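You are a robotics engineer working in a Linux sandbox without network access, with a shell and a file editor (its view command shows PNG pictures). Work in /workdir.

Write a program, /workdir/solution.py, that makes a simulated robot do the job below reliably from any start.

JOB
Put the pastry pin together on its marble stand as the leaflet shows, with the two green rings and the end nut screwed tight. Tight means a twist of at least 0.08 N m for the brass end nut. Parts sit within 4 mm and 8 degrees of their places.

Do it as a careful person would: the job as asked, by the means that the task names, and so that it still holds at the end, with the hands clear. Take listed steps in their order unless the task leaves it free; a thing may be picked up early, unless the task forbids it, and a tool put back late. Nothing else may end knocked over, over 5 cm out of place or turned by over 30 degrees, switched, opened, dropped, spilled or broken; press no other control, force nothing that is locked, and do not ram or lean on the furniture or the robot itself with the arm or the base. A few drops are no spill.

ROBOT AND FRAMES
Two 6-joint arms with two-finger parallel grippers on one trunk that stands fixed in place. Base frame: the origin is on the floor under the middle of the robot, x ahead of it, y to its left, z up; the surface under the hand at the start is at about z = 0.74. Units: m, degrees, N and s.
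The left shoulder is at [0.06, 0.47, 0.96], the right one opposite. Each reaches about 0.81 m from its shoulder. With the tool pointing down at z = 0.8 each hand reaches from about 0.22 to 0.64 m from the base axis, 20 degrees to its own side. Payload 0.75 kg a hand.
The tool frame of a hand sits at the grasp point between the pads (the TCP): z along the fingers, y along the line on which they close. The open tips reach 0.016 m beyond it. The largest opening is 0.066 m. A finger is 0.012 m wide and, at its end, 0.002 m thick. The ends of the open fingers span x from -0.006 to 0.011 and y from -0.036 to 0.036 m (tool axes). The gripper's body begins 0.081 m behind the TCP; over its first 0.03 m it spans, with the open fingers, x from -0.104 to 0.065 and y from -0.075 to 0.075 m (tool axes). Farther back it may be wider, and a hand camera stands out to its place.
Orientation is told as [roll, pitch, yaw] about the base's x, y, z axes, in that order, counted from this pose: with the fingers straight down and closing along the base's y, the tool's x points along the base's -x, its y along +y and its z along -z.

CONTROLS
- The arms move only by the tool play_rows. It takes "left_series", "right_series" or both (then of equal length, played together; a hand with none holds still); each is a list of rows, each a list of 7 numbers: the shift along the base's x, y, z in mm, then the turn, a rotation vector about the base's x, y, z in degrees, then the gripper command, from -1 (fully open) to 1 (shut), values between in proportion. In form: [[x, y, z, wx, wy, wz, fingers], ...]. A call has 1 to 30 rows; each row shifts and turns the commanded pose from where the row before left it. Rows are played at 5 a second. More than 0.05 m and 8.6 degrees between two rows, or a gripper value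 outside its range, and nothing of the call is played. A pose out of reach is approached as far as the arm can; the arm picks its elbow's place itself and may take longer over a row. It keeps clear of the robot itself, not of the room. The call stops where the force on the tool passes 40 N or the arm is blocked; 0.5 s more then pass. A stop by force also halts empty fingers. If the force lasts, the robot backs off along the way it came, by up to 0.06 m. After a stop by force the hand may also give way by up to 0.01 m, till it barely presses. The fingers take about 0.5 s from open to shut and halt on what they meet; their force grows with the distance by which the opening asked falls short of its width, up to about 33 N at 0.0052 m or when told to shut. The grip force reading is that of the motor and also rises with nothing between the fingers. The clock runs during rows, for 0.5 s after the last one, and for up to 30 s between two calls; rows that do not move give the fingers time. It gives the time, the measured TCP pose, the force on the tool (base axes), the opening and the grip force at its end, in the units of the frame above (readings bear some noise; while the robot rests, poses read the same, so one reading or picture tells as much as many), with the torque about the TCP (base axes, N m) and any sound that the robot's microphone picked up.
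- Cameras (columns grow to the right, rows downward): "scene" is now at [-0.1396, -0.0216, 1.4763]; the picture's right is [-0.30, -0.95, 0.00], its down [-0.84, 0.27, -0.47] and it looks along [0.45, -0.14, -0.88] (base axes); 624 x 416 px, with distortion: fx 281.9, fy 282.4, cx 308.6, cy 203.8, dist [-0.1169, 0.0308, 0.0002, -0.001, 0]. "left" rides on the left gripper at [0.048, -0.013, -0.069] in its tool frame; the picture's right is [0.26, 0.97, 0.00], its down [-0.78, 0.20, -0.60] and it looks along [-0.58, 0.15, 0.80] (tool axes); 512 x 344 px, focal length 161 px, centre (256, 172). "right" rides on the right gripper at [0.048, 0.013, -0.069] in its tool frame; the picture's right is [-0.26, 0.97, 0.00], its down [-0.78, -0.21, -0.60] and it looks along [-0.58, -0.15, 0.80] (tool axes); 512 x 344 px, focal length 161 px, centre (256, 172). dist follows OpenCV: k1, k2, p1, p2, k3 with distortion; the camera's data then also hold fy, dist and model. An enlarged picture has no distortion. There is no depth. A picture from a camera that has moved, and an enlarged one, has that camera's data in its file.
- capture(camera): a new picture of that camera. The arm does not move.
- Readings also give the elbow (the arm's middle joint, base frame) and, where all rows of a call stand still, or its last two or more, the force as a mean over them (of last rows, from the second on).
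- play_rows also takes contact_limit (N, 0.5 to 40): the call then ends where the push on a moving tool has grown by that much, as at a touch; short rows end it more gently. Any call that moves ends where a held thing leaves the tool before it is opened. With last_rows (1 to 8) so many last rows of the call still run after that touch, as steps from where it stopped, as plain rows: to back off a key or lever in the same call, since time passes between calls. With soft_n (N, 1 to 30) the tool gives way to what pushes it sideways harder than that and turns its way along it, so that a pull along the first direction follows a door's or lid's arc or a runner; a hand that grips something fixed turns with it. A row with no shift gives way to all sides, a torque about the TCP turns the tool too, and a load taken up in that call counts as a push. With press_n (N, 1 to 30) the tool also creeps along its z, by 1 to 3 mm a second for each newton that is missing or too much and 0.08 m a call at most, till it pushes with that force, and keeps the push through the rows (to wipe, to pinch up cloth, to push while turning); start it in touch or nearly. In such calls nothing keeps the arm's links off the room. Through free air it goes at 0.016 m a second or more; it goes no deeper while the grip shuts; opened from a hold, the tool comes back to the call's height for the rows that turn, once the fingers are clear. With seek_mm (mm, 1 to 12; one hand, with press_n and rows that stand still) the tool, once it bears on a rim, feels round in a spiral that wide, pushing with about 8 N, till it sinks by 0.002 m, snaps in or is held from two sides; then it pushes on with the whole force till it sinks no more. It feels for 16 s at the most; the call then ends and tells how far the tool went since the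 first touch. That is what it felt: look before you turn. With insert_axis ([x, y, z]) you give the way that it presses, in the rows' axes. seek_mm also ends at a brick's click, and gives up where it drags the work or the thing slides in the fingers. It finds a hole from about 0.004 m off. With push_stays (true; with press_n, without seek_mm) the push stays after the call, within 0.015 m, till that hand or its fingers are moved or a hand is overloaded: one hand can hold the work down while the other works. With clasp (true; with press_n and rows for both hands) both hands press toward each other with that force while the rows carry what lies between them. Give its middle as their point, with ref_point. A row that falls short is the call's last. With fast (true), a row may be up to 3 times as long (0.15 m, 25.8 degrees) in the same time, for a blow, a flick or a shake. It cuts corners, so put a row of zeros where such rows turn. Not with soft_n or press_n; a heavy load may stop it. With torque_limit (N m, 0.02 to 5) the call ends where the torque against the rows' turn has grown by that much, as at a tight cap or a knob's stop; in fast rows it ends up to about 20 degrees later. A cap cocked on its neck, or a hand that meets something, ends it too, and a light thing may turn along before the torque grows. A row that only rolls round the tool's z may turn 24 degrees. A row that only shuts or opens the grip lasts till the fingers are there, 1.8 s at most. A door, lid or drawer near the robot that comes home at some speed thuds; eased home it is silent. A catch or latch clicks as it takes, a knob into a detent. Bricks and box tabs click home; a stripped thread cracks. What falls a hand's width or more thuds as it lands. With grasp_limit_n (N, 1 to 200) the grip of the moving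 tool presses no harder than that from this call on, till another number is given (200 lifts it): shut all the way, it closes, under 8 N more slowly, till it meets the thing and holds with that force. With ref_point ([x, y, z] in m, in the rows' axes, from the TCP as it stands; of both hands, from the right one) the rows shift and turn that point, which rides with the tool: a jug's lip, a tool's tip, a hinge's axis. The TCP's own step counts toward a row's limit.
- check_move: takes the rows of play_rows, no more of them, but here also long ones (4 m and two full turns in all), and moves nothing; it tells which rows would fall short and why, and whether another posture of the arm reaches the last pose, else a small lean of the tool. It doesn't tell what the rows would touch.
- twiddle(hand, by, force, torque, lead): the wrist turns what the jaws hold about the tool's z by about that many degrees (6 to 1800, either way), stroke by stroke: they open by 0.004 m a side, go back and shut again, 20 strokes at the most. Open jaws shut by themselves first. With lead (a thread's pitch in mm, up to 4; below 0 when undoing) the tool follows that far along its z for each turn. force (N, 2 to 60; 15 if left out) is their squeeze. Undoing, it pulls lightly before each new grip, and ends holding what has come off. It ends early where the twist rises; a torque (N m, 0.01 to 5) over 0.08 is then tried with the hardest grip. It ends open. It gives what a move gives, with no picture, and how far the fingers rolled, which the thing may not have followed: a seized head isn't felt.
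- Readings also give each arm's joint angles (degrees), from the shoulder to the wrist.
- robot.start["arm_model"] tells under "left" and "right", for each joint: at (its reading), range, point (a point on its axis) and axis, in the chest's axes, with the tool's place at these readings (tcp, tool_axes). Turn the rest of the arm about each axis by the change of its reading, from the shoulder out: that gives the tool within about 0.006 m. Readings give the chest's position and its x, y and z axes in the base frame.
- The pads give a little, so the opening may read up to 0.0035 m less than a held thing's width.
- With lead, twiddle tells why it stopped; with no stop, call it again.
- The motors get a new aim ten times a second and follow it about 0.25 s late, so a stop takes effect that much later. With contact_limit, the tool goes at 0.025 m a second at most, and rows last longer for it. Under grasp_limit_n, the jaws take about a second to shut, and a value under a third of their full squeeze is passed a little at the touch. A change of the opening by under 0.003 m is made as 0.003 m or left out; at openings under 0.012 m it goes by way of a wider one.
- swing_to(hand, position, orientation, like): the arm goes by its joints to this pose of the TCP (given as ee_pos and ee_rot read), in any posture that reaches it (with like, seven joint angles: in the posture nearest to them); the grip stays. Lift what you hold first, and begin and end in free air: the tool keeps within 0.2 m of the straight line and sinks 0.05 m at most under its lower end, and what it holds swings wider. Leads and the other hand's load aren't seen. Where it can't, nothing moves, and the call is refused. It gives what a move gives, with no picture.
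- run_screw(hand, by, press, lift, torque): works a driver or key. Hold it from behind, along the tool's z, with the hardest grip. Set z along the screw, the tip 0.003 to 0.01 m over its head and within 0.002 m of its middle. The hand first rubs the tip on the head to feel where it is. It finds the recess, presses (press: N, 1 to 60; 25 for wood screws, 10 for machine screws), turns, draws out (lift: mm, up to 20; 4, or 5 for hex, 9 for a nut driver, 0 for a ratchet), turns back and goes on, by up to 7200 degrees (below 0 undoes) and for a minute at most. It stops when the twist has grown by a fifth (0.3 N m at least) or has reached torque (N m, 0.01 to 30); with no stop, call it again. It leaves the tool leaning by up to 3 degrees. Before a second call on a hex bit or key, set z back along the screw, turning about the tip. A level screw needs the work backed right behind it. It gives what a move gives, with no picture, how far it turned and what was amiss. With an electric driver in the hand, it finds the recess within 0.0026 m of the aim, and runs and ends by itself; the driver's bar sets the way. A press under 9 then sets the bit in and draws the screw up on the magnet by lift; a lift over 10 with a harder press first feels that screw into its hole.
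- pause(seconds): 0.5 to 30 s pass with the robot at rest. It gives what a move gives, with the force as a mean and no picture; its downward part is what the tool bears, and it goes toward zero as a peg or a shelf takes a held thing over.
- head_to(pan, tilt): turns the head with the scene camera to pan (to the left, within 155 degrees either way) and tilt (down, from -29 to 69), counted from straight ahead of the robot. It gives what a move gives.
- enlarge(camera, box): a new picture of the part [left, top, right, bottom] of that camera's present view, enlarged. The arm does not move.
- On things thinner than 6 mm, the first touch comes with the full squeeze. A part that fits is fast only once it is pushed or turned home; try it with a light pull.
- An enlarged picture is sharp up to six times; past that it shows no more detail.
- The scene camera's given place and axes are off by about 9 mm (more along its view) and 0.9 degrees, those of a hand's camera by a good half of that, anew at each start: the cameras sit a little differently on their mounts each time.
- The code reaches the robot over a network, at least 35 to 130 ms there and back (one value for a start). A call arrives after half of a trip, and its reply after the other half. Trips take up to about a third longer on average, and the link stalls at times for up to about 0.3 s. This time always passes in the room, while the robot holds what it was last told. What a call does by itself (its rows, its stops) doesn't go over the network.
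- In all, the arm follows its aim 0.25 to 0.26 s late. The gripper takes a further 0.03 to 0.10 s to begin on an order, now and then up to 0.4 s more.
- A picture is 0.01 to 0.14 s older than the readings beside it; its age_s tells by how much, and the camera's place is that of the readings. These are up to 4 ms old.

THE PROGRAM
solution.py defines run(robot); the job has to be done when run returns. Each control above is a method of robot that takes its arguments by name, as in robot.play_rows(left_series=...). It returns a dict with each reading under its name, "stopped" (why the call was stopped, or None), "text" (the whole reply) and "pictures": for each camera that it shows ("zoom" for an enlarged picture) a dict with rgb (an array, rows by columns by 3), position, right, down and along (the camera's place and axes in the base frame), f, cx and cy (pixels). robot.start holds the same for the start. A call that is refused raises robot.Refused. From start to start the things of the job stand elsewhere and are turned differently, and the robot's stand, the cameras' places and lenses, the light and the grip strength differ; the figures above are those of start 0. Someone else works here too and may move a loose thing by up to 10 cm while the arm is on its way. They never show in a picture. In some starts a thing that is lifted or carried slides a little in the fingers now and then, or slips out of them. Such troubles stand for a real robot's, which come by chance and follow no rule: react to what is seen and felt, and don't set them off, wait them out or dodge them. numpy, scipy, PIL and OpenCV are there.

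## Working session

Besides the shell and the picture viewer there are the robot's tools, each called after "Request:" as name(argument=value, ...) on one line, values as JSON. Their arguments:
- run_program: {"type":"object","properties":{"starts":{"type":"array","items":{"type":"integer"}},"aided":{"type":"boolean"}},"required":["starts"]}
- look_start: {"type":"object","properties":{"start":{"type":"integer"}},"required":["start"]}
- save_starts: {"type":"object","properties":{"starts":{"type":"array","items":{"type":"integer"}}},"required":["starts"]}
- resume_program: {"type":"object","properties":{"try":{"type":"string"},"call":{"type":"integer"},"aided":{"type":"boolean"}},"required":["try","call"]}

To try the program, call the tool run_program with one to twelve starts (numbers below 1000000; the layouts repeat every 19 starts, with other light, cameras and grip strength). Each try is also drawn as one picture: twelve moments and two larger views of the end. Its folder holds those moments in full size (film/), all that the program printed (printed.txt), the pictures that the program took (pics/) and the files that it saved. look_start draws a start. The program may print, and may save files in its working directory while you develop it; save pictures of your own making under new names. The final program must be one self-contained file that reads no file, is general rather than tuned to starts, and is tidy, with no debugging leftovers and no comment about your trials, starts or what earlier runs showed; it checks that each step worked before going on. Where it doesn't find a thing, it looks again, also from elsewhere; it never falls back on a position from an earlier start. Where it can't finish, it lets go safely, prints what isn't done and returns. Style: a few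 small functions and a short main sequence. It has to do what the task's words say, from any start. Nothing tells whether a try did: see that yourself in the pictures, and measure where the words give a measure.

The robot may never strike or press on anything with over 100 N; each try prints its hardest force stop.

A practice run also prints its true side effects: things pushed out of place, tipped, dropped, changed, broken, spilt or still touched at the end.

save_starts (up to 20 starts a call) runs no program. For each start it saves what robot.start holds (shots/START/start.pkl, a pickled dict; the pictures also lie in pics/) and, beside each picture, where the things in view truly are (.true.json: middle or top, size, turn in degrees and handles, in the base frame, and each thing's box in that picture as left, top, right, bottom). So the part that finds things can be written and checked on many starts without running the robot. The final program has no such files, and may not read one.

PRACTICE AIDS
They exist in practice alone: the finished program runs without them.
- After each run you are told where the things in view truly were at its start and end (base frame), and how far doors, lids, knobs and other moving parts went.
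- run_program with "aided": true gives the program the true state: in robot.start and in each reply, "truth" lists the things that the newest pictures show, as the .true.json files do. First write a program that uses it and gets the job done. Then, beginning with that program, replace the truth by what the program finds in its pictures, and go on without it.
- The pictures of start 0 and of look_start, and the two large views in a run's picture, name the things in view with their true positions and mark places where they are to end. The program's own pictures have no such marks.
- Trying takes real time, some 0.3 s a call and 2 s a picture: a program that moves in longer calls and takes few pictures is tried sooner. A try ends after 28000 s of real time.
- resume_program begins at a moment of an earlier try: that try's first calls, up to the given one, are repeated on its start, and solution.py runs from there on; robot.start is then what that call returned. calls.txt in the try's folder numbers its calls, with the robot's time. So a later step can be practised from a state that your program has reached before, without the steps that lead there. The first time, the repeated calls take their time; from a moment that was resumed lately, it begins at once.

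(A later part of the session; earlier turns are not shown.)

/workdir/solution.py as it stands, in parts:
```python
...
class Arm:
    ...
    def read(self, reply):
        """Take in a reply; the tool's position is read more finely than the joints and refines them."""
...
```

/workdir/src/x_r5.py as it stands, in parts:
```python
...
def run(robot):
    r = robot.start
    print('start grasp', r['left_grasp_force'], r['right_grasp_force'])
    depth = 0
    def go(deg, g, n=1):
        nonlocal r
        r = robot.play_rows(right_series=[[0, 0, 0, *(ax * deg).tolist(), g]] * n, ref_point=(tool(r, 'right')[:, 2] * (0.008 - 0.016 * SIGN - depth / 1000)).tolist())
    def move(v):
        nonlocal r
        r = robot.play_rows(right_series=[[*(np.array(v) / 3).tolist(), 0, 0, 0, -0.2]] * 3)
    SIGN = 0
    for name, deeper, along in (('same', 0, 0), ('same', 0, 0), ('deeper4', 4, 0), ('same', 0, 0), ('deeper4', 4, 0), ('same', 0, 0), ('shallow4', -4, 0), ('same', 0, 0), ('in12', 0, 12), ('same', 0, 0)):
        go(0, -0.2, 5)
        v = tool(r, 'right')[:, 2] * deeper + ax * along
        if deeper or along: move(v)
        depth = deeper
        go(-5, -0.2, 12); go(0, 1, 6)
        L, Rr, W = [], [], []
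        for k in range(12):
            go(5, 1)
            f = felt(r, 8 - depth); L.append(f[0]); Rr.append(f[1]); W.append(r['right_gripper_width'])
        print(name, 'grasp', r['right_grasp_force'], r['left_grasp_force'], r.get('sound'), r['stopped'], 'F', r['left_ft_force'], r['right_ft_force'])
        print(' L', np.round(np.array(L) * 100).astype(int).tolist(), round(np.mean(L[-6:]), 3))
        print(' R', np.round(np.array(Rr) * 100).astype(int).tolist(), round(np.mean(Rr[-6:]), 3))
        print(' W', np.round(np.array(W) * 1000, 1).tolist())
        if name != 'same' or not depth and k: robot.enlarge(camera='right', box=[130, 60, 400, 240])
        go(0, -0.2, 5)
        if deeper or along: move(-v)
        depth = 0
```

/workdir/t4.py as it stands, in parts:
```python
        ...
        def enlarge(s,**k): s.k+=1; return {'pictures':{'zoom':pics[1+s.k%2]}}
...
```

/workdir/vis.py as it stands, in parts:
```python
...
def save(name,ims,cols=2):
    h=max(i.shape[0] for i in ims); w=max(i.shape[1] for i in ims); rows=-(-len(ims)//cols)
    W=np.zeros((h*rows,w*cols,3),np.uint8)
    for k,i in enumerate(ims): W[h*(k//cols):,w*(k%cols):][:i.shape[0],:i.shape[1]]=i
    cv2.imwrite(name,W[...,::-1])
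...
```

```bash
cd /workdir; head -12 runs/088*/printed.txt; for f in $(grep -l "before \[" runs/*/printed.txt); do echo "== $f $(grep -c 'before \[' $f)"; grep 'before \[' $f | tail -12 | sed 's/before.*end/end/; s/after \[[^]]*\]//' | cut -c1-110; done
```

```text
start grasp 20.3 19.7
same grasp 19.8 19.6 None None F [0.2, -1.2, -0.6] [-9.6, -6.6, 5.3]
 L [22, 15, 11, 8, 17, 15, 13, 10, 12, 18, 13, 15] 0.135
 R [38, 26, 19, 18, 25, 28, 25, 20, 31, 34, 49, 33] 0.322
 W [24.4, 24.5, 24.5, 24.2, 24.2, 24.4, 24.5, 24.1, 24.2, 24.2, 24.1, 23.8]
same grasp 20.1 20.4 None None F [-0.3, -1.6, -0.8] [-9.0, -5.4, 2.9]
 L [12, 15, 11, 10, 23, 13, 15, 16, 17, 21, 15, 14] 0.165
 R [28, 27, 19, 18, 30, 27, 25, 24, 32, 45, 37, 36] 0.33
 W [24.2, 24.5, 24.5, 24.2, 24.2, 24.4, 24.5, 24.2, 24.1, 24.2, 24.2, 23.9]
deeper4 grasp 20.7 19.7 None None F [1.7, -1.3, -0.6] [-10.7, -6.9, 2.5]
 L [10, 15, 12, 8, 17, 16, 12, 11, 20, 19, 15, 16] 0.156
 R [35, 26, 19, 9, 30, 32, 26, 25, 32, 43, 33, 33] 0.32
== runs/065_start1002/printed.txt 42
31 70 0 end [0.05 0.29]  mean 0.171 over -0.020 [22.2, 22.2, 25.2, 23.9] [-0.8  5.8 -0.2 -0.1  0.4  0.2] 
32 70 0 end [0.2  0.55]  mean 0.372 over 0.181 [22.4, 22.2, 25.2, 24.1] [-0.8  6.  -0.3 -0.   0.3  0.1] stand 
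33 70 0 end [0.19 0.53]  mean 0.356 over 0.165 [21.9, 22.0, 25.2, 24.1] [-0.7  6.1 -0.3  0.   0.2  0.1] 
34 70 0 end [0.27 0.48]  mean 0.372 over 0.180 [22.4, 21.9, 25.2, 24.1] [-0.8  5.8 -0.3  0.   0.2  0.1] 
35 70 0 end [0.23 0.56]  mean 0.393 over 0.199 [22.0, 21.7, 25.2, 24.1] [-0.6  6.2 -0.2 -0.   0.2  0.1] 
36 70 0 end [0.23 0.51]  mean 0.370 over 0.175 [22.2, 21.9, 25.2, 24.1] [-0.8  6.  -0.3 -0.   0.2  0.1] stand 
37 70 0 end [0.25 0.56]  mean 0.402 over 0.205 [22.5, 21.8, 25.2, 24.1] [-0.7  6.  -0.3  0.1  0.1  0.1] 
38 70 0 end [0.24 0.35]  mean 0.294 over 0.097 [22.1, 22.5, 25.2, 24.1] [-1.1  5.7 -0.2  0.   0.1 -0. ] 
39 70 0 end [0.23 0.49]  mean 0.362 over 0.165 [22.1, 22.0, 25.2, 24.1] [-0.9  5.9 -0.2  0.   0.2  0.1] 
40 70 0 end [0.19 0.54]  mean 0.367 over 0.168 [22.6, 21.3, 25.2, 23.9] [-0.9  6.  -0.2 -0.   0.2  0.1] stand 
41 70 0 end [0.24 0.52]  mean 0.377 over 0.177 [21.8, 21.8, 25.2, 24.1] [-1.   6.  -0.2  0.   0.1 -0. ] 
42 70 0 end [0.2 0.5]  mean 0.352 over 0.151 [21.7, 22.5, 25.2, 24.1] [-0.7  6.4 -0.1 -0.   0.2  0.1] 
== runs/065_start2006/printed.txt 36
25 85 0 end [-0.    0.26]  mean 0.130 over -0.029 [32.8, 33.0, 24.9, 24.0] [ 0.5 13.7 -1.9  0.5  0.2  0.3] 
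26 85 0 end [0.18 0.51]  mean 0.347 over 0.183 [33.0, 33.4, 25.0, 24.0] [ 0.8 14.  -1.8  0.5 -0.1  0.2] 
27 85 0 end [0.27 0.53]  mean 0.402 over 0.236 [33.0, 33.4, 25.0, 24.0] [ 0.8 13.8 -1.8  0.5 -0.2  0.1] 
28 85 0 end [0.24 0.52]  mean 0.380 over 0.211 [33.0, 33.2, 25.0, 24.0] [ 0.6 13.5 -1.7  0.5 -0.2  0.1] stand 
29 85 0 end [0.21 0.53]  mean 0.369 over 0.198 [32.9, 32.9, 25.0, 24.0] [ 0.7 13.5 -1.7  0.5 -0.2  0.1] 
30 85 0 end [0.22 0.54]  mean 0.381 over 0.209 [32.5, 33.3, 25.0, 24.0] [ 0.7 13.6 -1.7  0.5 -0.2  0.1] 
31 85 0 end [0.22 0.53]  mean 0.374 over 0.200 [33.0, 33.1, 25.0, 24.0] [ 0.8 13.5 -1.6  0.5 -0.2  0.1] 
32 85 0 end [0.21 0.52]  mean 0.364 over 0.190 [33.3, 33.1, 25.0, 24.0] [ 0.8 13.7 -1.7  0.5 -0.2  0.1] stand 
33 85 0 end [0.25 0.54]  mean 0.393 over 0.218 [32.4, 32.9, 25.0, 24.0] [ 0.8 13.6 -1.6  0.5 -0.2  0.1] 
34 85 0 end [0.24 0.53]  mean 0.386 over 0.211 [32.6, 33.4, 25.0, 24.0] [ 0.7 13.4 -1.6  0.5 -0.1  0.1] 
35 85 0 end [0.29 0.51]  mean 0.400 over 0.224 [33.1, 33.1, 25.0, 24.0] [ 0.2 13.1 -1.5  0.5 -0.2 -0. ] 
36 85 0 end [0.22 0.56]  mean 0.388 over 0.211 [32.9, 33.0, 25.0, 24.0] [ 0.6 13.7 -1.6  0.5 -0.2  0.1] stand 
== runs/065_start2008/printed.txt 54
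43 50 0 end [0.03 0.24]  mean 0.132 over -0.016 [22.6, 22.4, 25.0, 24.0] [-3.9 13.5 -0.7  0.7 -0.1  0.6] 
44 50 0 end [0.14 0.49]  mean 0.313 over 0.165 [21.7, 22.4, 25.0, 24.0] [-4.  13.5 -0.7  0.8 -0.2  0.5] stand 
45 50 0 end [0.18 0.37]  mean 0.277 over 0.127 [21.9, 22.2, 25.0, 24.0] [-4.  13.3 -0.7  0.8 -0.3  0.4] 
46 50 0 end [0.21 0.47]  mean 0.340 over 0.190 [22.3, 21.8, 25.0, 24.0] [-3.9 13.2 -0.8  0.8 -0.3  0.5] 
47 50 0 end [0.22 0.46]  mean 0.336 over 0.186 [21.9, 22.1, 25.0, 24.0] [-3.8 13.4 -0.8  0.8 -0.2  0.5] 
48 50 0 end [0.2  0.44]  mean 0.318 over 0.167 [21.9, 21.7, 25.0, 24.0] [-3.9 13.3 -0.9  0.8 -0.2  0.5] stand 
49 50 0 end [0.2  0.41]  mean 0.308 over 0.155 [22.2, 22.1, 25.0, 24.0] [-3.9 13.4 -0.9  0.8 -0.2  0.5] 
50 50 0 end [0.21 0.46]  mean 0.335 over 0.180 [21.5, 22.2, 25.0, 24.0] [-3.8 13.4 -0.8  0.8 -0.3  0.4] 
51 50 0 end [0.18 0.48]  mean 0.334 over 0.177 [22.2, 22.0, 25.0, 24.0] [-3.9 13.4 -0.9  0.8 -0.2  0.5] 
52 50 0 end [0.16 0.44]  mean 0.298 over 0.142 [22.7, 21.8, 25.0, 24.0] [-3.8 13.6 -1.   0.9 -0.3  0.4] stand 
53 50 0 end [0.15 0.26]  mean 0.201 over 0.044 [21.9, 22.3, 25.0, 24.0] [-3.9 13.5 -1.   0.9 -0.3  0.4] 
54 50 0 end [0.19 0.48]  mean 0.337 over 0.179 [22.1, 21.8, 25.0, 24.0] [-3.9 13.5 -1.   0.8 -0.1  0.6] 
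== runs/065_start2011/printed.txt 42
31 75 0 end [0.13 0.47]  mean 0.302 over 0.118 [22.7, 22.7, 25.1, 23.9] [ 0.6  8.6 -0.5 -0.2 -0.5  0.3] 
32 75 0 end [0.16 0.38]  mean 0.273 over 0.090 [22.9, 22.6, 25.1, 23.9] [ 0.9  9.2 -0.6 -0.2 -0.5  0.3] stand 
33 75 0 end [0.18 0.46]  mean 0.318 over 0.134 [22.9, 23.0, 25.1, 23.9] [ 0.8  8.8 -0.4 -0.2 -0.5  0.3] 
34 75 0 end [0.18 0.48]  mean 0.326 over 0.142 [23.0, 23.1, 25.1, 23.9] [ 0.9  9.1 -0.5 -0.2 -0.6  0.3] 
35 75 0 end [0.19 0.41]  mean 0.302 over 0.117 [23.2, 22.8, 25.1, 23.9] [ 0.8  8.7 -0.4 -0.2 -0.5  0.3] 
36 75 0 end [0.2  0.39]  mean 0.296 over 0.110 [23.1, 23.4, 25.1, 23.9] [ 0.9  8.5 -0.4 -0.3 -0.5  0.3] stand 
37 75 0 end [0.2  0.47]  mean 0.336 over 0.150 [22.8, 23.1, 25.1, 23.9] [ 1.   8.9 -0.6 -0.2 -0.5  0.2] 
38 75 0 end [0.23 0.47]  mean 0.349 over 0.163 [23.1, 23.1, 25.1, 23.9] [ 1.   9.1 -0.7 -0.2 -0.5  0.2] 
39 75 0 end [0.14 0.41]  mean 0.271 over 0.084 [22.6, 23.1, 25.1, 23.9] [ 0.7  8.3 -0.6 -0.2 -0.6  0.2] 
40 75 0 end [0.16 0.42]  mean 0.292 over 0.103 [23.3, 23.1, 25.1, 23.9] [ 1.   8.7 -0.7 -0.2 -0.5  0.2] stand 
41 75 0 end [0.21 0.44]  mean 0.327 over 0.136 [22.4, 23.3, 25.1, 23.9] [ 1.2  9.1 -0.8 -0.2 -0.5  0.3] 
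42 75 0 end [0.13 0.23]  mean 0.182 over -0.007 [22.8, 23.2, 25.1, 23.9] [ 1.1  8.9 -0.7 -0.2 -0.5  0.2] 
```

```bash
cd /workdir; python3 - <<'EOF'
s=open('src/x_r5.py').read()
import re
s=s.replace("(('same', 0, 0), ('same', 0, 0), ('deeper4', 4, 0), ('same', 0, 0), ('deeper4', 4, 0), ('same', 0, 0), ('shallow4', -4, 0), ('same', 0, 0), ('in12', 0, 12), ('same', 0, 0))",
 "(('d8', 8, 0), ('d8', 8, 0), ('d12', 12, 0), ('d12', 12, 0), ('d17', 17, 0), ('d17', 17, 0), ('d23', 23, 0), ('d23', 23, 0), ('in12', 4, 12), ('out10', 4, -10))")
s=s.replace("if name != 'same' or not depth and k: robot.enlarge(camera='right', box=[130, 60, 400, 240])","if name in ('d8','d23'): robot.enlarge(camera='right', box=[130, 60, 400, 240])")
s=s.replace("round(np.mean(L[-6:]), 3)","round(np.mean(L), 3)").replace("round(np.mean(Rr[-6:]), 3)","round(np.mean(Rr), 3)")
open('src/x_r6.py','w').write(s)
EOF
cp src/x_r6.py solution.py
```

```text
(no output)
```

Request:
resume_program(try="076_start3019", call=966, aided=true)

```text
start 3019: the program ran to its end; ended at 2175 s after 184 calls; force stops 0; side effects: pin nut is still touched; picture: runs/089_start3019/film.png
truly, at the start (base frame, m): marble pin stand middle [0.519, 0.092, 0.762], turned -95.0 degrees; pin barrel middle [0.416, 0.021, 0.781], turned -179.0 degrees; green gauge ring middle [0.523, -0.095, 0.744], turned -128.0 degrees; green gauge ring middle [0.438, -0.27, 0.744], turned -138.0 degrees; handled axle middle [0.349, -0.03, 0.766], turned 87.0 degrees; loose pin handle middle [0.381, 0.221, 0.775], turned -34.0 degrees; brass end nut middle [0.46, 0.223, 0.749], turned -48.0 degrees; notched rest middle [0.387, -0.03, 0.754], turned -89.0 degrees; orange gauge ring middle [0.525, -0.245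, 0.744], turned -90.0 degrees; tamarind ball middle [0.44, 0.317, 0.755], turned -97.0 degrees; orange gauge ring middle [0.525, 0.215, 0.744], turned -90.0 degrees; pastry pin leaflet middle [0.696, -0.011, 0.873], turned -86.0 degrees
truly, at the end (base frame, m): marble pin stand middle [0.517, 0.092, 0.762], turned -96.0 degrees; pin barrel middle [0.516, 0.083, 0.79], turned -6.0 degrees; green gauge ring middle [0.508, -0.001, 0.789], turned -6.0 degrees; green gauge ring middle [0.524, 0.168, 0.789], turned 174.0 degrees; handled axle middle [0.516, 0.088, 0.789], turned -6.0 degrees; loose pin handle middle [0.528, 0.208, 0.788], turned 174.0 degrees; brass end nut middle [0.533, 0.252, 0.789], turned -5.0 degrees; orange gauge ring middle [0.525, 0.215, 0.744], turned -90.0 degrees; coconut tart middle [0.525, 0.317, 0.751], turned -90.0 degrees; pink coconut square middle [0.61, 0.317, 0.754], turned -83.0 degrees; tamarind ball middle [0.44, 0.317, 0.755], turned -97.0 degrees; coconut drop middle [0.525, 0.393, 0.754], turned -90.0 degrees; notched rest middle [0.389, -0.025, 0.754], turned -88.0 degrees; pink coconut square middle [0.61, 0.393, 0.754], turned -83.0 degrees; coconut tart middle [0.44, 0.393, 0.751], turned -97.0 degrees; pastry pin leaflet middle [0.696, -0.011, 0.873], turned -86.0 degrees
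4, 7, 10, 13, 9, 14, 12, 15, 14, 17, 19, 12] 0.13
 R [24, 8, 15, 15, 9, 18, 14, 23, 23, 28, 29, 17] 0.186
 W [24.2, 23.8, 23.4, 23.4, 22.6, 22.0, 21.6, 21.4, 21.2, 21.1, 21.0, 20.8]
d8 grasp 20.1 20.3 None None F [0.3, -2.1, -0.5] [-12.7, -7.5, -0.4]
 L [13, 16, 13, 14, 9, 6, 5, 13, 13, 12, 14, 7] 0.113
 R [26, 22, 16, 19, 7, 14, 12, 25, 25, 25, 27, 21] 0.199
 W [24.1, 24.0, 23.6, 23.6, 22.8, 22.3, 21.8, 21.5, 21.4, 21.2, 21.1, 21.1]
d12 grasp 20.2 20.4 None None F [1.1, -3.1, -0.6] [-12.7, -7.2, -0.3]
 L [7, 17, 14, 17, 12, 14, 10, 11, 14, 10, 13, 8] 0.121
 R [17, 24, 15, 24, 13, 23, 22, 21, 24, 16, 20, 14] 0.195
 W [21.6, 21.4, 21.4, 21.4, 21.2, 21.1, 21.2, 20.9, 20.6, 20.6, 20.3, 20.2]
d12 grasp 20.1 19.5 None None F [1.0, -2.4, -1.2] [-13.3, -7.3, -0.3]
 L [13, 14, 14, 10, 9, 14, 10, 8, 11, 6, 6, 5] 0.101
 R [28, 21, 24, 19, 16, 14, 16, 23, 23, 23, 11, 13] 0.193
 W [21.7, 21.5, 21.4, 21.4, 21.2, 21.0, 21.1, 20.9, 20.6, 20.8, 20.6, 20.3]
d17 grasp 19.5 19.7 None None F [0.1, -1.2, -1.2] [-12.1, -8.2, 0.6]
 L [19, 9, 11, 15, 15, 14, 12, 14, 15, 13, 17, 15] 0.139
 R [30, 25, 14, 18, 15, 14, 15, 16, 18, 15, 17, 5] 0.168
 W [20.9, 21.0, 20.9, 20.8, 20.6, 20.3, 20.0, 19.9, 19.6, 19.4, 19.2, 19.0]
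d17 grasp 20.0 20.0 None None F [0.7, -2.0, -1.3] [-12.5, -7.6, 0.3]
 L [9, 8, 3, 12, 8, 10, 11, 9, 13, 13, 12, 5] 0.096
 R [27, 16, 16, 21, 14, 16, 17, 15, 18, 11, 20, 5] 0.163
 W [20.9, 20.9, 20.6, 20.6, 20.2, 19.9, 19.7, 19.4, 19.4, 19.2, 19.0, 18.7]
d23 grasp 20.0 20.3 None None F [-0.3, -2.0, 0.0] [-11.8, -6.3, -0.5]
 L [14, 13, 6, 14, 10, 16, 11, 15, 15, 9, 12, 6] 0.118
 R [20, 19, 11, 20, 13, 19, 15, 13, 18, 8, 9, 0] 0.137
 W [19.8, 19.6, 19.4, 19.4, 19.2, 19.1, 18.8, 18.7, 18.4, 18.4, 18.2, 17.9]
d23 grasp 20.3 19.6 None None F [0.1, -3.0, -0.2] [-12.7, -7.9, 0.5]
 L [6, 18, 13, 17, 16, 11, 11, 9, 14, 11, 17, 9] 0.126
 R [11, 23, 18, 17, 12, 16, 15, 10, 13, 10, 10, -2] 0.128
 W [19.7, 19.6, 19.3, 19.3, 19.1, 19.0, 18.7, 18.5, 18.2, 18.2, 18.0, 17.8]
in12 grasp 20.2 19.9 None None F [0.9, -2.6, -1.6] [-11.3, -7.0, 0.8]
 L [13, 5, 6, 9, 13, 17, 15, 11, 13, 15, 5, 10] 0.109
 R [31, 22, 18, 11, 24, 30, 26, 21, 18, 35, 23, 33] 0.243
 W [24.2, 24.4, 24.6, 24.2, 24.2, 24.2, 24.4, 24.1, 24.1, 24.2, 24.2, 24.2]
out10 grasp 19.9 20.1 None None F [0.4, -2.5, -0.3] [-10.8, -7.0, 1.5]
 L [12, 6, 7, 6, 12, 17, 15, 14, 17, 17, 17, 17] 0.131
 R [28, 18, 20, 10, 21, 33, 27, 18, 20, 31, 24, 34] 0.236
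 W [24.2, 24.4, 24.6, 24.4, 24.2, 24.2, 24.4, 24.0, 24.1, 24.2, 24.2, 24.2]
```

```bash
cd /workdir; cp final_v3.py solution.py; ls runs/089*/pics; cat runs/089*/printed.txt
```

```text
1060_zoom.json
1060_zoom.png
1079_zoom.json
1079_zoom.png
1171_zoom.json
1171_zoom.png
1190_zoom.json
1190_zoom.png
start grasp 20.3 19.7
d8 grasp 20.5 20.0 None None F [0.5, -1.3, -0.7] [-12.1, -7.8, -0.5]
 L [14, 7, 10, 13, 9, 14, 12, 15, 14, 17, 19, 12] 0.13
 R [24, 8, 15, 15, 9, 18, 14, 23, 23, 28, 29, 17] 0.186
 W [24.2, 23.8, 23.4, 23.4, 22.6, 22.0, 21.6, 21.4, 21.2, 21.1, 21.0, 20.8]
d8 grasp 20.1 20.3 None None F [0.3, -2.1, -0.5] [-12.7, -7.5, -0.4]
 L [13, 16, 13, 14, 9, 6, 5, 13, 13, 12, 14, 7] 0.113
 R [26, 22, 16, 19, 7, 14, 12, 25, 25, 25, 27, 21] 0.199
 W [24.1, 24.0, 23.6, 23.6, 22.8, 22.3, 21.8, 21.5, 21.4, 21.2, 21.1, 21.1]
d12 grasp 20.2 20.4 None None F [1.1, -3.1, -0.6] [-12.7, -7.2, -0.3]
 L [7, 17, 14, 17, 12, 14, 10, 11, 14, 10, 13, 8] 0.121
 R [17, 24, 15, 24, 13, 23, 22, 21, 24, 16, 20, 14] 0.195
 W [21.6, 21.4, 21.4, 21.4, 21.2, 21.1, 21.2, 20.9, 20.6, 20.6, 20.3, 20.2]
d12 grasp 20.1 19.5 None None F [1.0, -2.4, -1.2] [-13.3, -7.3, -0.3]
 L [13, 14, 14, 10, 9, 14, 10, 8, 11, 6, 6, 5] 0.101
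 R [28, 21, 24, 19, 16, 14, 16, 23, 23, 23, 11, 13] 0.193
 W [21.7, 21.5, 21.4, 21.4, 21.2, 21.0, 21.1, 20.9, 20.6, 20.8, 20.6, 20.3]
d17 grasp 19.5 19.7 None None F [0.1, -1.2, -1.2] [-12.1, -8.2, 0.6]
 L [19, 9, 11, 15, 15, 14, 12, 14, 15, 13, 17, 15] 0.139
 R [30, 25, 14, 18, 15, 14, 15, 16, 18, 15, 17, 5] 0.168
 W [20.9, 21.0, 20.9, 20.8, 20.6, 20.3, 20.0, 19.9, 19.6, 19.4, 19.2, 19.0]
d17 grasp 20.0 20.0 None None F [0.7, -2.0, -1.3] [-12.5, -7.6, 0.3]
 L [9, 8, 3, 12, 8, 10, 11, 9, 13, 13, 12, 5] 0.096
 R [27, 16, 16, 21, 14, 16, 17, 15, 18, 11, 20, 5] 0.163
 W [20.9, 20.9, 20.6, 20.6, 20.2, 19.9, 19.7, 19.4, 19.4, 19.2, 19.0, 18.7]
d23 grasp 20.0 20.3 None None F [-0.3, -2.0, 0.0] [-11.8, -6.3, -0.5]
 L [14, 13, 6, 14, 10, 16, 11, 15, 15, 9, 12, 6] 0.118
 R [20, 19, 11, 20, 13, 19, 15, 13, 18, 8, 9, 0] 0.137
 W [19.8, 19.6, 19.4, 19.4, 19.2, 19.1, 18.8, 18.7, 18.4, 18.4, 18.2, 17.9]
d23 grasp 20.3 19.6 None None F [0.1, -3.0, -0.2] [-12.7, -7.9, 0.5]
 L [6, 18, 13, 17, 16, 11, 11, 9, 14, 11, 17, 9] 0.126
 R [11, 23, 18, 17, 12, 16, 15, 10, 13, 10, 10, -2] 0.128
 W [19.7, 19.6, 19.3, 19.3, 19.1, 19.0, 18.7, 18.5, 18.2, 18.2, 18.0, 17.8]
in12 grasp 20.2 19.9 None None F [0.9, -2.6, -1.6] [-11.3, -7.0, 0.8]
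 L [13, 5, 6, 9, 13, 17, 15, 11, 13, 15, 5, 10] 0.109
 R [31, 22, 18, 11, 24, 30, 26, 21, 18, 35, 23, 33] 0.243
 W [24.2, 24.4, 24.6, 24.2, 24.2, 24.2, 24.4, 24.1, 24.1, 24.2, 24.2, 24.2]
out10 grasp 19.9 20.1 None None F [0.4, -2.5, -0.3] [-10.8, -7.0, 1.5]
 L [12, 6, 7, 6, 12, 17, 15, 14, 17, 17, 17, 17] 0.131
 R [28, 18, 20, 10, 21, 33, 27, 18, 20, 31, 24, 34] 0.236
 W [24.2, 24.4, 24.6, 24.4, 24.2, 24.2, 24.4, 24.0, 24.1, 24.2, 24.2, 24.2]
```

```bash
cd /workdir; cat > src/x_r7.py <<'EOF'
import numpy as np
from scipy.spatial.transform import Rotation as Ro
def tool(r, h):
    return Ro.from_euler('xyz', r[h + '_ee_rot'], degrees=True).as_matrix() @ np.diag([-1, 1, -1])
ax = np.array([16, 169, 0.]); ax /= np.linalg.norm(ax)
def run(robot):
    r = robot.start
    R0, P0 = tool(r, 'right'), np.array(r['right_ee_pos'])
    def angle():
        return np.degrees(Ro.from_matrix(tool(r, 'right') @ R0.T).as_rotvec() @ ax)
    def go(deg, g, n=1, **k):
        nonlocal r
        r = robot.play_rows(right_series=[[0, 0, 0, *(ax * deg).tolist(), g]] * n, ref_point=(tool(r, 'right')[:, 2] * 0.008).tolist(), **k)
    def trial(name, limit, step, grip):
        go(0, -0.2, 5)
        go((-60 - angle()) / 12, -0.2, 12)
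        go(2, -0.2, 2)
        go(0, grip, 6)
        a = angle()
        go(step, grip, int(55 / abs(step)), torque_limit=limit)
        print(name, limit, step, 'from', round(a), 'to', round(angle()), r['stopped'], r['right_gripper_width'], np.round((r['right_ee_pos'] - P0) * 1000, 1), r['left_torque'], r['right_torque'], '|', r['text'][:160].replace('\n', ' '))
    for limit in (0.03, 0.08):
        trial('empty', limit, 5, -0.2)
    for limit in (0.05, 0.08, 0.12, 0.16, 0.2, 0.3):
        trial('held', limit, 5, 1)
    for limit in (0.08, 0.16):
        trial('held', limit, 2, 1)
EOF
cp src/x_r7.py solution.py
```

```text
(no output)
```

Request:
resume_program(try="076_start3019", call=966, aided=true)

```text
start 3019: the program ran to its end; ended at 2068 s after 50 calls; force stops 0; side effects: pin axle is still touched; pin nut is still touched; picture: runs/090_start3019/film.png
truly, at the start (base frame, m): marble pin stand middle [0.519, 0.092, 0.762], turned -95.0 degrees; pin barrel middle [0.416, 0.021, 0.781], turned -179.0 degrees; green gauge ring middle [0.523, -0.095, 0.744], turned -128.0 degrees; green gauge ring middle [0.438, -0.27, 0.744], turned -138.0 degrees; handled axle middle [0.349, -0.03, 0.766], turned 87.0 degrees; loose pin handle middle [0.381, 0.221, 0.775], turned -34.0 degrees; brass end nut middle [0.46, 0.223, 0.749], turned -48.0 degrees; notched rest middle [0.387, -0.03, 0.754], turned -89.0 degrees; orange gauge ring middle [0.525, -0.245, 0.744], turned -90.0 degrees; tamarind ball middle [0.44, 0.317, 0.755], turned -97.0 degrees; orange gauge ring middle [0.525, 0.215, 0.744], turned -90.0 degrees; pastry pin leaflet middle [0.696, -0.011, 0.873], turned -86.0 degrees
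truly, at the end (base frame, m): marble pin stand middle [0.518, 0.092, 0.762], turned -95.0 degrees; pin barrel middle [0.518, 0.088, 0.79], turned -6.0 degrees; green gauge ring middle [0.51, 0.003, 0.79], turned -5.0 degrees; green gauge ring middle [0.526, 0.172, 0.789], turned 175.0 degrees; handled axle middle [0.519, 0.092, 0.79], turned -4.0 degrees; loose pin handle middle [0.53, 0.213, 0.788], turned 178.0 degrees; brass end nut middle [0.534, 0.257, 0.789], turned -10.0 degrees; coconut tart middle [0.525, 0.317, 0.751], turned -90.0 degrees; orange gauge ring middle [0.525, 0.215, 0.744], turned -90.0 degrees; pink coconut square middle [0.61, 0.317, 0.754], turned -83.0 degrees; tamarind ball middle [0.44, 0.317, 0.755], turned -97.0 degrees; notched rest middle [0.392, -0.025, 0.754], turned -88.0 degrees; coconut drop middle [0.525, 0.393, 0.754], turned -90.0 degrees; pink coconut square middle [0.61, 0.393, 0.754], turned -83.0 degrees; coconut tart middle [0.44, 0.393, 0.751], turned -97.0 degrees; pastry pin leaflet middle [0.696, -0.011, 0.873], turned -86.0 degrees
ld 0.05 5 from -56 to -54 stopped in row 2 (right hand): the torque grew by the amount asked; the commanded pose is now the measured one 0.0242 [-2.9 -5.5 -9.2] [-0.13, 0.04, 0.07] [0.12, 0.21, 0.0] | time_s: 1997.0 left_ee_pos: [0.5292, 0.2623, 0.799] left_ee_rot: [10.4, -55.1, -104.9] left_ft_force: [2.9, 0.0, -0.1] left_torque: [-0.13, 0.04, 0.07] left_gri
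held 0.08 5 from -56 to -2 None 0.0242 [-0.2  4.3 -0.5] [0.21, 0.04, 0.06] [0.04, -0.25, -0.13] | time_s: 2007.9 left_ee_pos: [0.5283, 0.2615, 0.7987] left_ee_rot: [9.7, -55.3, -104.4] left_ft_force: [-2.5, -0.4, 1.4] left_torque: [0.21, 0.04, 0.06] left_gri
held 0.12 5 from -56 to -54 stopped in row 3 (right hand): the torque grew by the amount asked; the commanded pose is now the measured one 0.0242 [-2.9 -6.  -9.1] [-0.12, 0.03, 0.13] [0.15, 0.24, -0.06] | time_s: 2017.0 left_ee_pos: [0.5288, 0.2621, 0.7987] left_ee_rot: [9.7, -55.3, -104.3] left_ft_force: [0.1, -0.5, -0.4] left_torque: [-0.12, 0.03, 0.13] left_gr
held 0.16 5 from -56 to -2 None 0.0242 [-0.5  3.2 -1.5] [0.13, 0.08, -0.01] [0.03, -0.29, -0.12] | time_s: 2027.9 left_ee_pos: [0.5284, 0.2613, 0.7989] left_ee_rot: [9.7, -55.4, -104.4] left_ft_force: [0.4, -0.8, 0.5] left_torque: [0.13, 0.08, -0.01] left_gri
held 0.2 5 from -56 to -2 None 0.0244 [-0.7  4.  -0.1] [0.11, 0.11, -0.08] [0.06, -0.36, -0.09] | time_s: 2038.8 left_ee_pos: [0.5283, 0.2611, 0.7991] left_ee_rot: [9.7, -55.4, -104.3] left_ft_force: [1.1, -0.7, -0.3] left_torque: [0.11, 0.11, -0.08] left_gr
held 0.3 5 from -56 to -2 None 0.0242 [-0.5  3.8 -1.2] [0.16, 0.09, -0.03] [0.04, -0.3, -0.12] | time_s: 2050.2 left_ee_pos: [0.5284, 0.2604, 0.7991] left_ee_rot: [9.7, -55.4, -104.3] left_ft_force: [0.0, -0.9, 1.1] left_torque: [0.16, 0.09, -0.03] left_gri
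held 0.08 2 from -56 to -56 stopped in row 2 (right hand): the torque grew by the amount asked; the commanded pose is now the measured one 0.0242 [ -2.7  -5.1 -11.3] [-0.1, 0.07, 0.06] [0.07, 0.16, 0.02] | time_s: 2059.2 left_ee_pos: [0.5288, 0.2612, 0.7987] left_ee_rot: [9.7, -55.3, -104.3] left_ft_force: [0.9, -0.3, -0.5] left_torque: [-0.1, 0.07, 0.06] left_gri
held 0.16 2 from -56 to -54 stopped in row 3 (right hand): the torque grew by the amount asked; the commanded pose is now the measured one 0.0242 [ -1.4  -5.4 -10. ] [-0.15, -0.02, 0.12] [0.01, 0.19, 0.05] | time_s: 2068.0 left_ee_pos: [0.5289, 0.2614, 0.7987] left_ee_rot: [9.8, -55.3, -104.2] left_ft_force: [1.4, 0.0, -0.7] left_torque: [-0.15, -0.02, 0.12] left_gr
```

```bash
cd /workdir; cp final_v3.py solution.py; cat runs/090*/printed.txt
```

```text
empty 0.03 5 from -56 to -1 None 0.0392 [ 0.6 -4.  -2. ] [0.01, 0.08, 0.07] [-0.04, -0.11, -0.06] | time_s: 1977.7 left_ee_pos: [0.5287, 0.2625, 0.7989] left_ee_rot: [9.9, -55.2, -104.5] left_ft_force: [0.8, -0.2, -1.3] left_torque: [0.01, 0.08, 0.07] left_gri
empty 0.08 5 from -56 to -1 None 0.0392 [ 1.  -4.7 -0.9] [0.0, 0.05, 0.08] [-0.05, -0.08, -0.12] | time_s: 1988.3 left_ee_pos: [0.5288, 0.2626, 0.7989] left_ee_rot: [10.0, -55.2, -104.5] left_ft_force: [-0.6, 0.0, -0.8] left_torque: [0.0, 0.05, 0.08] left_gri
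held 0.05 5 from -56 to -54 stopped in row 2 (right hand): the torque grew by the amount asked; the commanded pose is now the measured one 0.0242 [-2.9 -5.5 -9.2] [-0.13, 0.04, 0.07] [0.12, 0.21, 0.0] | time_s: 1997.0 left_ee_pos: [0.5292, 0.2623, 0.799] left_ee_rot: [10.4, -55.1, -104.9] left_ft_force: [2.9, 0.0, -0.1] left_torque: [-0.13, 0.04, 0.07] left_gri
held 0.08 5 from -56 to -2 None 0.0242 [-0.2  4.3 -0.5] [0.21, 0.04, 0.06] [0.04, -0.25, -0.13] | time_s: 2007.9 left_ee_pos: [0.5283, 0.2615, 0.7987] left_ee_rot: [9.7, -55.3, -104.4] left_ft_force: [-2.5, -0.4, 1.4] left_torque: [0.21, 0.04, 0.06] left_gri
held 0.12 5 from -56 to -54 stopped in row 3 (right hand): the torque grew by the amount asked; the commanded pose is now the measured one 0.0242 [-2.9 -6.  -9.1] [-0.12, 0.03, 0.13] [0.15, 0.24, -0.06] | time_s: 2017.0 left_ee_pos: [0.5288, 0.2621, 0.7987] left_ee_rot: [9.7, -55.3, -104.3] left_ft_force: [0.1, -0.5, -0.4] left_torque: [-0.12, 0.03, 0.13] left_gr
held 0.16 5 from -56 to -2 None 0.0242 [-0.5  3.2 -1.5] [0.13, 0.08, -0.01] [0.03, -0.29, -0.12] | time_s: 2027.9 left_ee_pos: [0.5284, 0.2613, 0.7989] left_ee_rot: [9.7, -55.4, -104.4] left_ft_force: [0.4, -0.8, 0.5] left_torque: [0.13, 0.08, -0.01] left_gri
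held 0.2 5 from -56 to -2 None 0.0244 [-0.7  4.  -0.1] [0.11, 0.11, -0.08] [0.06, -0.36, -0.09] | time_s: 2038.8 left_ee_pos: [0.5283, 0.2611, 0.7991] left_ee_rot: [9.7, -55.4, -104.3] left_ft_force: [1.1, -0.7, -0.3] left_torque: [0.11, 0.11, -0.08] left_gr
held 0.3 5 from -56 to -2 None 0.0242 [-0.5  3.8 -1.2] [0.16, 0.09, -0.03] [0.04, -0.3, -0.12] | time_s: 2050.2 left_ee_pos: [0.5284, 0.2604, 0.7991] left_ee_rot: [9.7, -55.4, -104.3] left_ft_force: [0.0, -0.9, 1.1] left_torque: [0.16, 0.09, -0.03] left_gri
held 0.08 2 from -56 to -56 stopped in row 2 (right hand): the torque grew by the amount asked; the commanded pose is now the measured one 0.0242 [ -2.7  -5.1 -11.3] [-0.1, 0.07, 0.06] [0.07, 0.16, 0.02] | time_s: 2059.2 left_ee_pos: [0.5288, 0.2612, 0.7987] left_ee_rot: [9.7, -55.3, -104.3] left_ft_force: [0.9, -0.3, -0.5] left_torque: [-0.1, 0.07, 0.06] left_gri
held 0.16 2 from -56 to -54 stopped in row 3 (right hand): the torque grew by the amount asked; the commanded pose is now the measured one 0.0242 [ -1.4  -5.4 -10. ] [-0.15, -0.02, 0.12] [0.01, 0.19, 0.05] | time_s: 2068.0 left_ee_pos: [0.5289, 0.2614, 0.7987] left_ee_rot: [9.8, -55.3, -104.2] left_ft_force: [1.4, 0.0, -0.7] left_torque: [-0.15, -0.02, 0.12] left_gr
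```

```bash
cd /workdir; md5sum solution.py; python3 - <<'EOF'
from PIL import Image
import glob
fs=['runs/088_start3019/pics/1059_zoom.png','runs/088_start3019/pics/1094_zoom.png','runs/089_start3019/pics/1060_zoom.png','runs/089_start3019/pics/1171_zoom.png']
ims=[Image.open(f).convert('RGB') for f in fs]
w,h=ims[0].size
o=Image.new('RGB',(2*w,2*h))
for k,i in enumerate(ims): o.paste(i,((k%2)*w,(k//2)*h))
o.save('v/grip3019.png'); print(o.size)
EOF
```

```text
25059c189cb4978ee7e597474bb0a569  solution.py
(1024, 688)
```

View /workdir/v/grip3019.png

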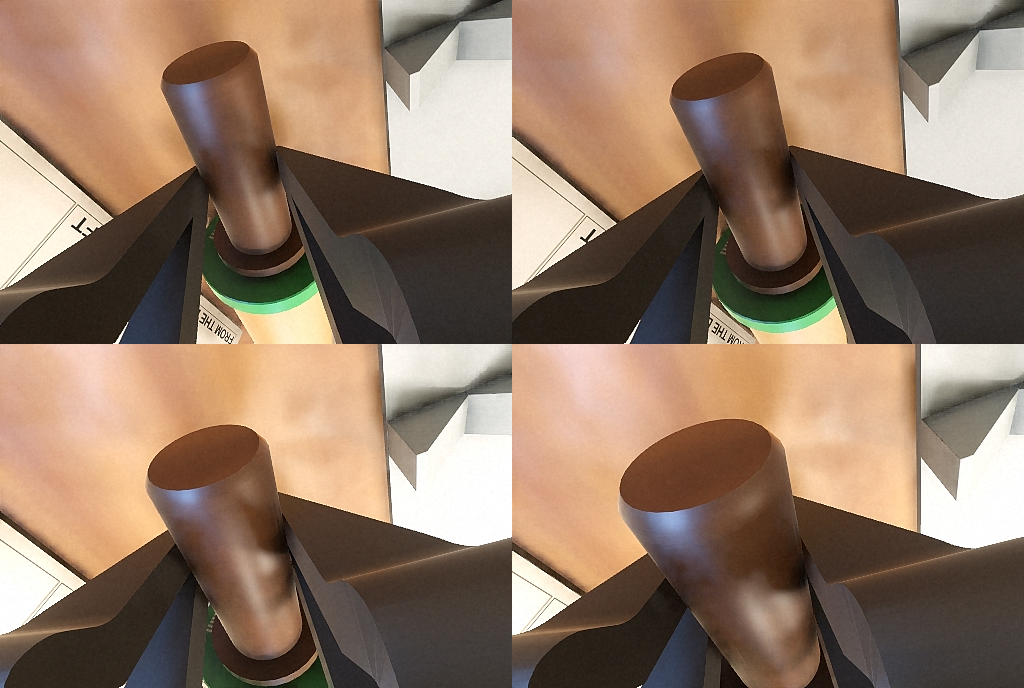

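```bash
cd /workdir; cat > src/x_r8.py <<'EOF'
import numpy as np
from scipy.spatial.transform import Rotation as Ro
def tool(r, h):
    return Ro.from_euler('xyz', r[h + '_ee_rot'], degrees=True).as_matrix() @ np.diag([-1, 1, -1])
ax = np.array([16, 169, 0.]); ax /= np.linalg.norm(ax)
def felt(r):
    out = []
    for h, depth, side in (('left', 0.012, 1), ('right', 0.008, -1)):
        lever = -tool(r, h)[:, 2] * depth
        out.append((np.array(r[h + '_torque']) + np.cross(lever, r[h + '_ft_force'])) @ ax * side)
    return out
def run(robot):
    r = robot.start
    def spin(v, g, n=1, **k):
        nonlocal r
        r = robot.play_rows(right_series=[[0, 0, 0, *np.array(v, float).tolist(), g]] * n, ref_point=(tool(r, 'right')[:, 2] * 0.008).tolist(), **k)
    def move(v):
        nonlocal r
        r = robot.play_rows(right_series=[[*(np.array(v) / 3).tolist(), 0, 0, 0, -0.3]] * 3)
    T0 = tool(r, 'right')
    spin([0, 0, 0], -0.3, 5)
    move(T0[:, 2] * 2)
    for name, tilt, yaw in (('same', 0, 0), ('tilt+', 20, 0), ('tilt-', -20, 0), ('tilt--', -40, 0), ('yaw+', 0, 7), ('yaw-', 0, -7), ('yaw++', 0, 15), ('yaw--', 0, -15), ('same', 0, 0)):
        v = T0[:, 1] * tilt + T0[:, 2] * yaw
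        if tilt or yaw: spin(v / 8, -0.3, 8)
        for rep in range(1):
            spin(-ax * 5, -0.3, 12); spin([0, 0, 0], 1, 6)
            L, Rr, W, WL = [], [], [], []
            for k in range(12):
                spin(ax * 5, 1)
                f = felt(r); L.append(f[0]); Rr.append(f[1]); W.append(r['right_gripper_width']); WL.append(r['left_gripper_width'])
            print(name, 'grasp', r['right_grasp_force'], r['stopped'], 'F', r['left_ft_force'], r['right_ft_force'], r['right_ee_rot'])
            print(' L', np.round(np.array(L) * 100).astype(int).tolist(), round(np.mean(L), 3))
            print(' R', np.round(np.array(Rr) * 100).astype(int).tolist(), round(np.mean(Rr), 3))
            print(' W', np.round(np.array(W) * 1000, 1).tolist(), min(WL), max(WL))
            spin([0, 0, 0], -0.3, 5)
        if tilt or yaw: spin(-v / 8, -0.3, 8)
EOF
cp src/x_r8.py solution.py
```

```text
(no output)
```

Request:
resume_program(try="076_start3019", call=966, aided=true)

```text
start 3019: the program ran to its end; ended at 2154 s after 151 calls; force stops 0; side effects: pin nut is still touched; picture: runs/091_start3019/film.png
truly, at the start (base frame, m): marble pin stand middle [0.519, 0.092, 0.762], turned -95.0 degrees; pin barrel middle [0.416, 0.021, 0.781], turned -179.0 degrees; green gauge ring middle [0.523, -0.095, 0.744], turned -128.0 degrees; green gauge ring middle [0.438, -0.27, 0.744], turned -138.0 degrees; handled axle middle [0.349, -0.03, 0.766], turned 87.0 degrees; loose pin handle middle [0.381, 0.221, 0.775], turned -34.0 degrees; brass end nut middle [0.46, 0.223, 0.749], turned -48.0 degrees; notched rest middle [0.387, -0.03, 0.754], turned -89.0 degrees; orange gauge ring middle [0.525, -0.245, 0.744], turned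 -90.0 degrees; tamarind ball middle [0.44, 0.317, 0.755], turned -97.0 degrees; orange gauge ring middle [0.525, 0.215, 0.744], turned -90.0 degrees; pastry pin leaflet middle [0.696, -0.011, 0.873], turned -86.0 degrees
truly, at the end (base frame, m): marble pin stand middle [0.528, 0.095, 0.762], turned -91.0 degrees; pin barrel middle [0.529, 0.092, 0.79], turned 0.0 degrees; green gauge ring middle [0.526, 0.008, 0.789], turned -2.0 degrees; green gauge ring middle [0.531, 0.177, 0.79], turned 178.0 degrees; handled axle middle [0.529, 0.096, 0.79], turned -3.0 degrees; loose pin handle middle [0.533, 0.217, 0.79], turned 172.0 degrees; brass end nut middle [0.535, 0.261, 0.791], turned 1.0 degrees; coconut tart middle [0.525, 0.317, 0.751], turned -90.0 degrees; orange gauge ring middle [0.525, 0.215, 0.744], turned -90.0 degrees; pink coconut square middle [0.61, 0.317, 0.754], turned -83.0 degrees; tamarind ball middle [0.44, 0.317, 0.755], turned -97.0 degrees; notched rest middle [0.392, -0.025, 0.754], turned -88.0 degrees; coconut drop middle [0.525, 0.393, 0.754], turned -90.0 degrees; pink coconut square middle [0.61, 0.393, 0.754], turned -83.0 degrees; coconut tart middle [0.44, 0.393, 0.751], turned -97.0 degrees; pastry pin leaflet middle [0.696, -0.011, 0.873], turned -86.0 degrees
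same grasp 20.0 None F [1.2, -1.4, -0.4] [-9.1, -5.7, 3.0] [2.1, -12.4, 78.3]
 L [17, 15, 10, 7, 16, 13, 14, 10, 13, 18, 11, 11] 0.13
 R [36, 31, 21, 14, 27, 27, 26, 24, 33, 46, 42, 36] 0.303
 W [24.2, 24.4, 24.5, 24.2, 24.2, 24.4, 24.5, 24.2, 24.2, 24.2, 24.2, 24.2] 0.0252 0.0252
tilt+ grasp 15.0 None F [-3.2, 0.0, 0.3] [-12.2, -10.1, 1.9] [1.3, -4.9, 78.8]
 L [13, -1, 10, 12, 1, 11, -15, -15, -16, -16, -15, -14] -0.037
 R [32, 21, 23, 29, 14, 13, 11, 12, 13, 13, 15, 12] 0.173
 W [24.1, 24.0, 23.6, 23.5, 22.6, 0.0, 0.0, 0.0, 0.0, 0.0, 0.0, 0.0] 0.0251 0.0251
tilt- grasp 15.0 None F [-1.7, 0.3, -0.1] [-10.8, -6.7, 3.2] [38.3, -34.3, 52.2]
 L [1, -10, -10, -8, -9, -9, -8, -6, -6, -6, -7, -4] -0.067
 R [10, 5, 7, 10, 10, 9, 10, 12, 9, 9, 19, 16] 0.105
 W [22.3, 0.0, 0.0, 0.0, 0.0, 0.0, 0.0, 0.0, 0.0, 0.0, 0.0, 0.0] 0.0251 0.0251
tilt-- grasp 10.5 None F [-1.3, 0.6, 0.5] [-10.6, -5.3, 3.9] [53.0, -51.1, 40.5]
 L [10, 5, 5, 5, 9, 8, 8, 6, 3, 4, 3, 5] 0.06
 R [7, 4, 8, 7, 8, 12, 11, 11, 9, 16, 11, 10] 0.096
 W [0.0, 0.0, 0.0, 0.0, 0.0, 0.0, 0.0, 0.0, 0.0, 0.0, 0.0, 0.0] 0.0252 0.0252
yaw+ grasp 16.2 None F [-0.7, 2.4, 0.6] [-14.3, -10.2, 2.0] [30.4, -15.0, 49.8]
 L [7, 7, 5, 4, 6, 4, 3, 2, 4, 6, 4, 2] 0.046
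 R [2, 8, 10, 7, 8, 13, 18, 17, 18, 20, 23, 23] 0.138
 W [0.0, 0.0, 0.0, 0.0, 0.0, 0.0, 0.0, 0.0, 0.0, 0.0, 0.0, 0.0] 0.0254 0.0254
yaw- grasp 16.0 None F [-0.3, 1.3, -0.2] [-9.7, -6.5, 1.2] [27.8, -16.8, 63.3]
 L [6, 7, 4, 1, 2, 2, 3, 5, 4, -2, 1, 3] 0.03
 R [4, 7, 11, 13, 12, 16, 12, 19, 20, 19, 21, 15] 0.141
 W [0.0, 0.0, 0.0, 0.0, 0.0, 0.0, 0.0, 0.0, 0.0, 0.0, 0.0, 0.0] 0.0254 0.0254
yaw++ grasp 15.6 None F [-0.9, 0.7, 0.3] [-15.7, -9.6, 2.2] [37.4, -7.7, 39.6]
 L [5, 1, 2, 1, -1, 2, -2, 4, 4, 4, 2, 4] 0.021
 R [9, 9, 4, 12, 12, 17, 17, 20, 17, 17, 25, 20] 0.15
 W [0.0, 0.0, 0.0, 0.0, 0.0, 0.0, 0.0, 0.0, 0.0, 0.0, 0.0, 0.0] 0.0254 0.0254
yaw-- grasp 14.4 None F [-0.2, 0.7, 0.1] [-0.8, 0.1, 0.9] [34.6, -11.7, 56.1]
 L [4, 0, -1, 1, 1, 0, 3, 2, 4, -1, 2, 2] 0.014
 R [4, 10, 16, 12, 10, 14, 20, 18, 21, 15, 22, 3] 0.138
 W [0.0, 0.0, 0.0, 0.0, 0.0, 0.0, 0.0, 0.0, 0.0, 0.0, 0.0, 0.0] 0.0254 0.0254
same grasp 15.9 None F [-0.4, 0.5, 0.9] [-13.3, -8.2, 1.7] [37.6, -8.6, 40.6]
 L [0, 1, -4, -1, 0, 4, 1, 0, 5, 0, 2, 0] 0.007
 R [11, 9, 8, 11, 10, 17, 20, 18, 21, 21, 21, 21] 0.157
 W [0.0, 0.0, 0.0, 0.0, 0.0, 0.0, 0.0, 0.0, 0.0, 0.0, 0.0, 0.0] 0.0254 0.0254
```

```bash
cd /workdir; cp final_v3.py solution.py; cat runs/091*/printed.txt
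```

```text
same grasp 20.0 None F [1.2, -1.4, -0.4] [-9.1, -5.7, 3.0] [2.1, -12.4, 78.3]
 L [17, 15, 10, 7, 16, 13, 14, 10, 13, 18, 11, 11] 0.13
 R [36, 31, 21, 14, 27, 27, 26, 24, 33, 46, 42, 36] 0.303
 W [24.2, 24.4, 24.5, 24.2, 24.2, 24.4, 24.5, 24.2, 24.2, 24.2, 24.2, 24.2] 0.0252 0.0252
tilt+ grasp 15.0 None F [-3.2, 0.0, 0.3] [-12.2, -10.1, 1.9] [1.3, -4.9, 78.8]
 L [13, -1, 10, 12, 1, 11, -15, -15, -16, -16, -15, -14] -0.037
 R [32, 21, 23, 29, 14, 13, 11, 12, 13, 13, 15, 12] 0.173
 W [24.1, 24.0, 23.6, 23.5, 22.6, 0.0, 0.0, 0.0, 0.0, 0.0, 0.0, 0.0] 0.0251 0.0251
tilt- grasp 15.0 None F [-1.7, 0.3, -0.1] [-10.8, -6.7, 3.2] [38.3, -34.3, 52.2]
 L [1, -10, -10, -8, -9, -9, -8, -6, -6, -6, -7, -4] -0.067
 R [10, 5, 7, 10, 10, 9, 10, 12, 9, 9, 19, 16] 0.105
 W [22.3, 0.0, 0.0, 0.0, 0.0, 0.0, 0.0, 0.0, 0.0, 0.0, 0.0, 0.0] 0.0251 0.0251
tilt-- grasp 10.5 None F [-1.3, 0.6, 0.5] [-10.6, -5.3, 3.9] [53.0, -51.1, 40.5]
 L [10, 5, 5, 5, 9, 8, 8, 6, 3, 4, 3, 5] 0.06
 R [7, 4, 8, 7, 8, 12, 11, 11, 9, 16, 11, 10] 0.096
 W [0.0, 0.0, 0.0, 0.0, 0.0, 0.0, 0.0, 0.0, 0.0, 0.0, 0.0, 0.0] 0.0252 0.0252
yaw+ grasp 16.2 None F [-0.7, 2.4, 0.6] [-14.3, -10.2, 2.0] [30.4, -15.0, 49.8]
 L [7, 7, 5, 4, 6, 4, 3, 2, 4, 6, 4, 2] 0.046
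 R [2, 8, 10, 7, 8, 13, 18, 17, 18, 20, 23, 23] 0.138
 W [0.0, 0.0, 0.0, 0.0, 0.0, 0.0, 0.0, 0.0, 0.0, 0.0, 0.0, 0.0] 0.0254 0.0254
yaw- grasp 16.0 None F [-0.3, 1.3, -0.2] [-9.7, -6.5, 1.2] [27.8, -16.8, 63.3]
 L [6, 7, 4, 1, 2, 2, 3, 5, 4, -2, 1, 3] 0.03
 R [4, 7, 11, 13, 12, 16, 12, 19, 20, 19, 21, 15] 0.141
 W [0.0, 0.0, 0.0, 0.0, 0.0, 0.0, 0.0, 0.0, 0.0, 0.0, 0.0, 0.0] 0.0254 0.0254
yaw++ grasp 15.6 None F [-0.9, 0.7, 0.3] [-15.7, -9.6, 2.2] [37.4, -7.7, 39.6]
 L [5, 1, 2, 1, -1, 2, -2, 4, 4, 4, 2, 4] 0.021
 R [9, 9, 4, 12, 12, 17, 17, 20, 17, 17, 25, 20] 0.15
 W [0.0, 0.0, 0.0, 0.0, 0.0, 0.0, 0.0, 0.0, 0.0, 0.0, 0.0, 0.0] 0.0254 0.0254
yaw-- grasp 14.4 None F [-0.2, 0.7, 0.1] [-0.8, 0.1, 0.9] [34.6, -11.7, 56.1]
 L [4, 0, -1, 1, 1, 0, 3, 2, 4, -1, 2, 2] 0.014
 R [4, 10, 16, 12, 10, 14, 20, 18, 21, 15, 22, 3] 0.138
 W [0.0, 0.0, 0.0, 0.0, 0.0, 0.0, 0.0, 0.0, 0.0, 0.0, 0.0, 0.0] 0.0254 0.0254
same grasp 15.9 None F [-0.4, 0.5, 0.9] [-13.3, -8.2, 1.7] [37.6, -8.6, 40.6]
 L [0, 1, -4, -1, 0, 4, 1, 0, 5, 0, 2, 0] 0.007
 R [11, 9, 8, 11, 10, 17, 20, 18, 21, 21, 21, 21] 0.157
 W [0.0, 0.0, 0.0, 0.0, 0.0, 0.0, 0.0, 0.0, 0.0, 0.0, 0.0, 0.0] 0.0254 0.0254
```

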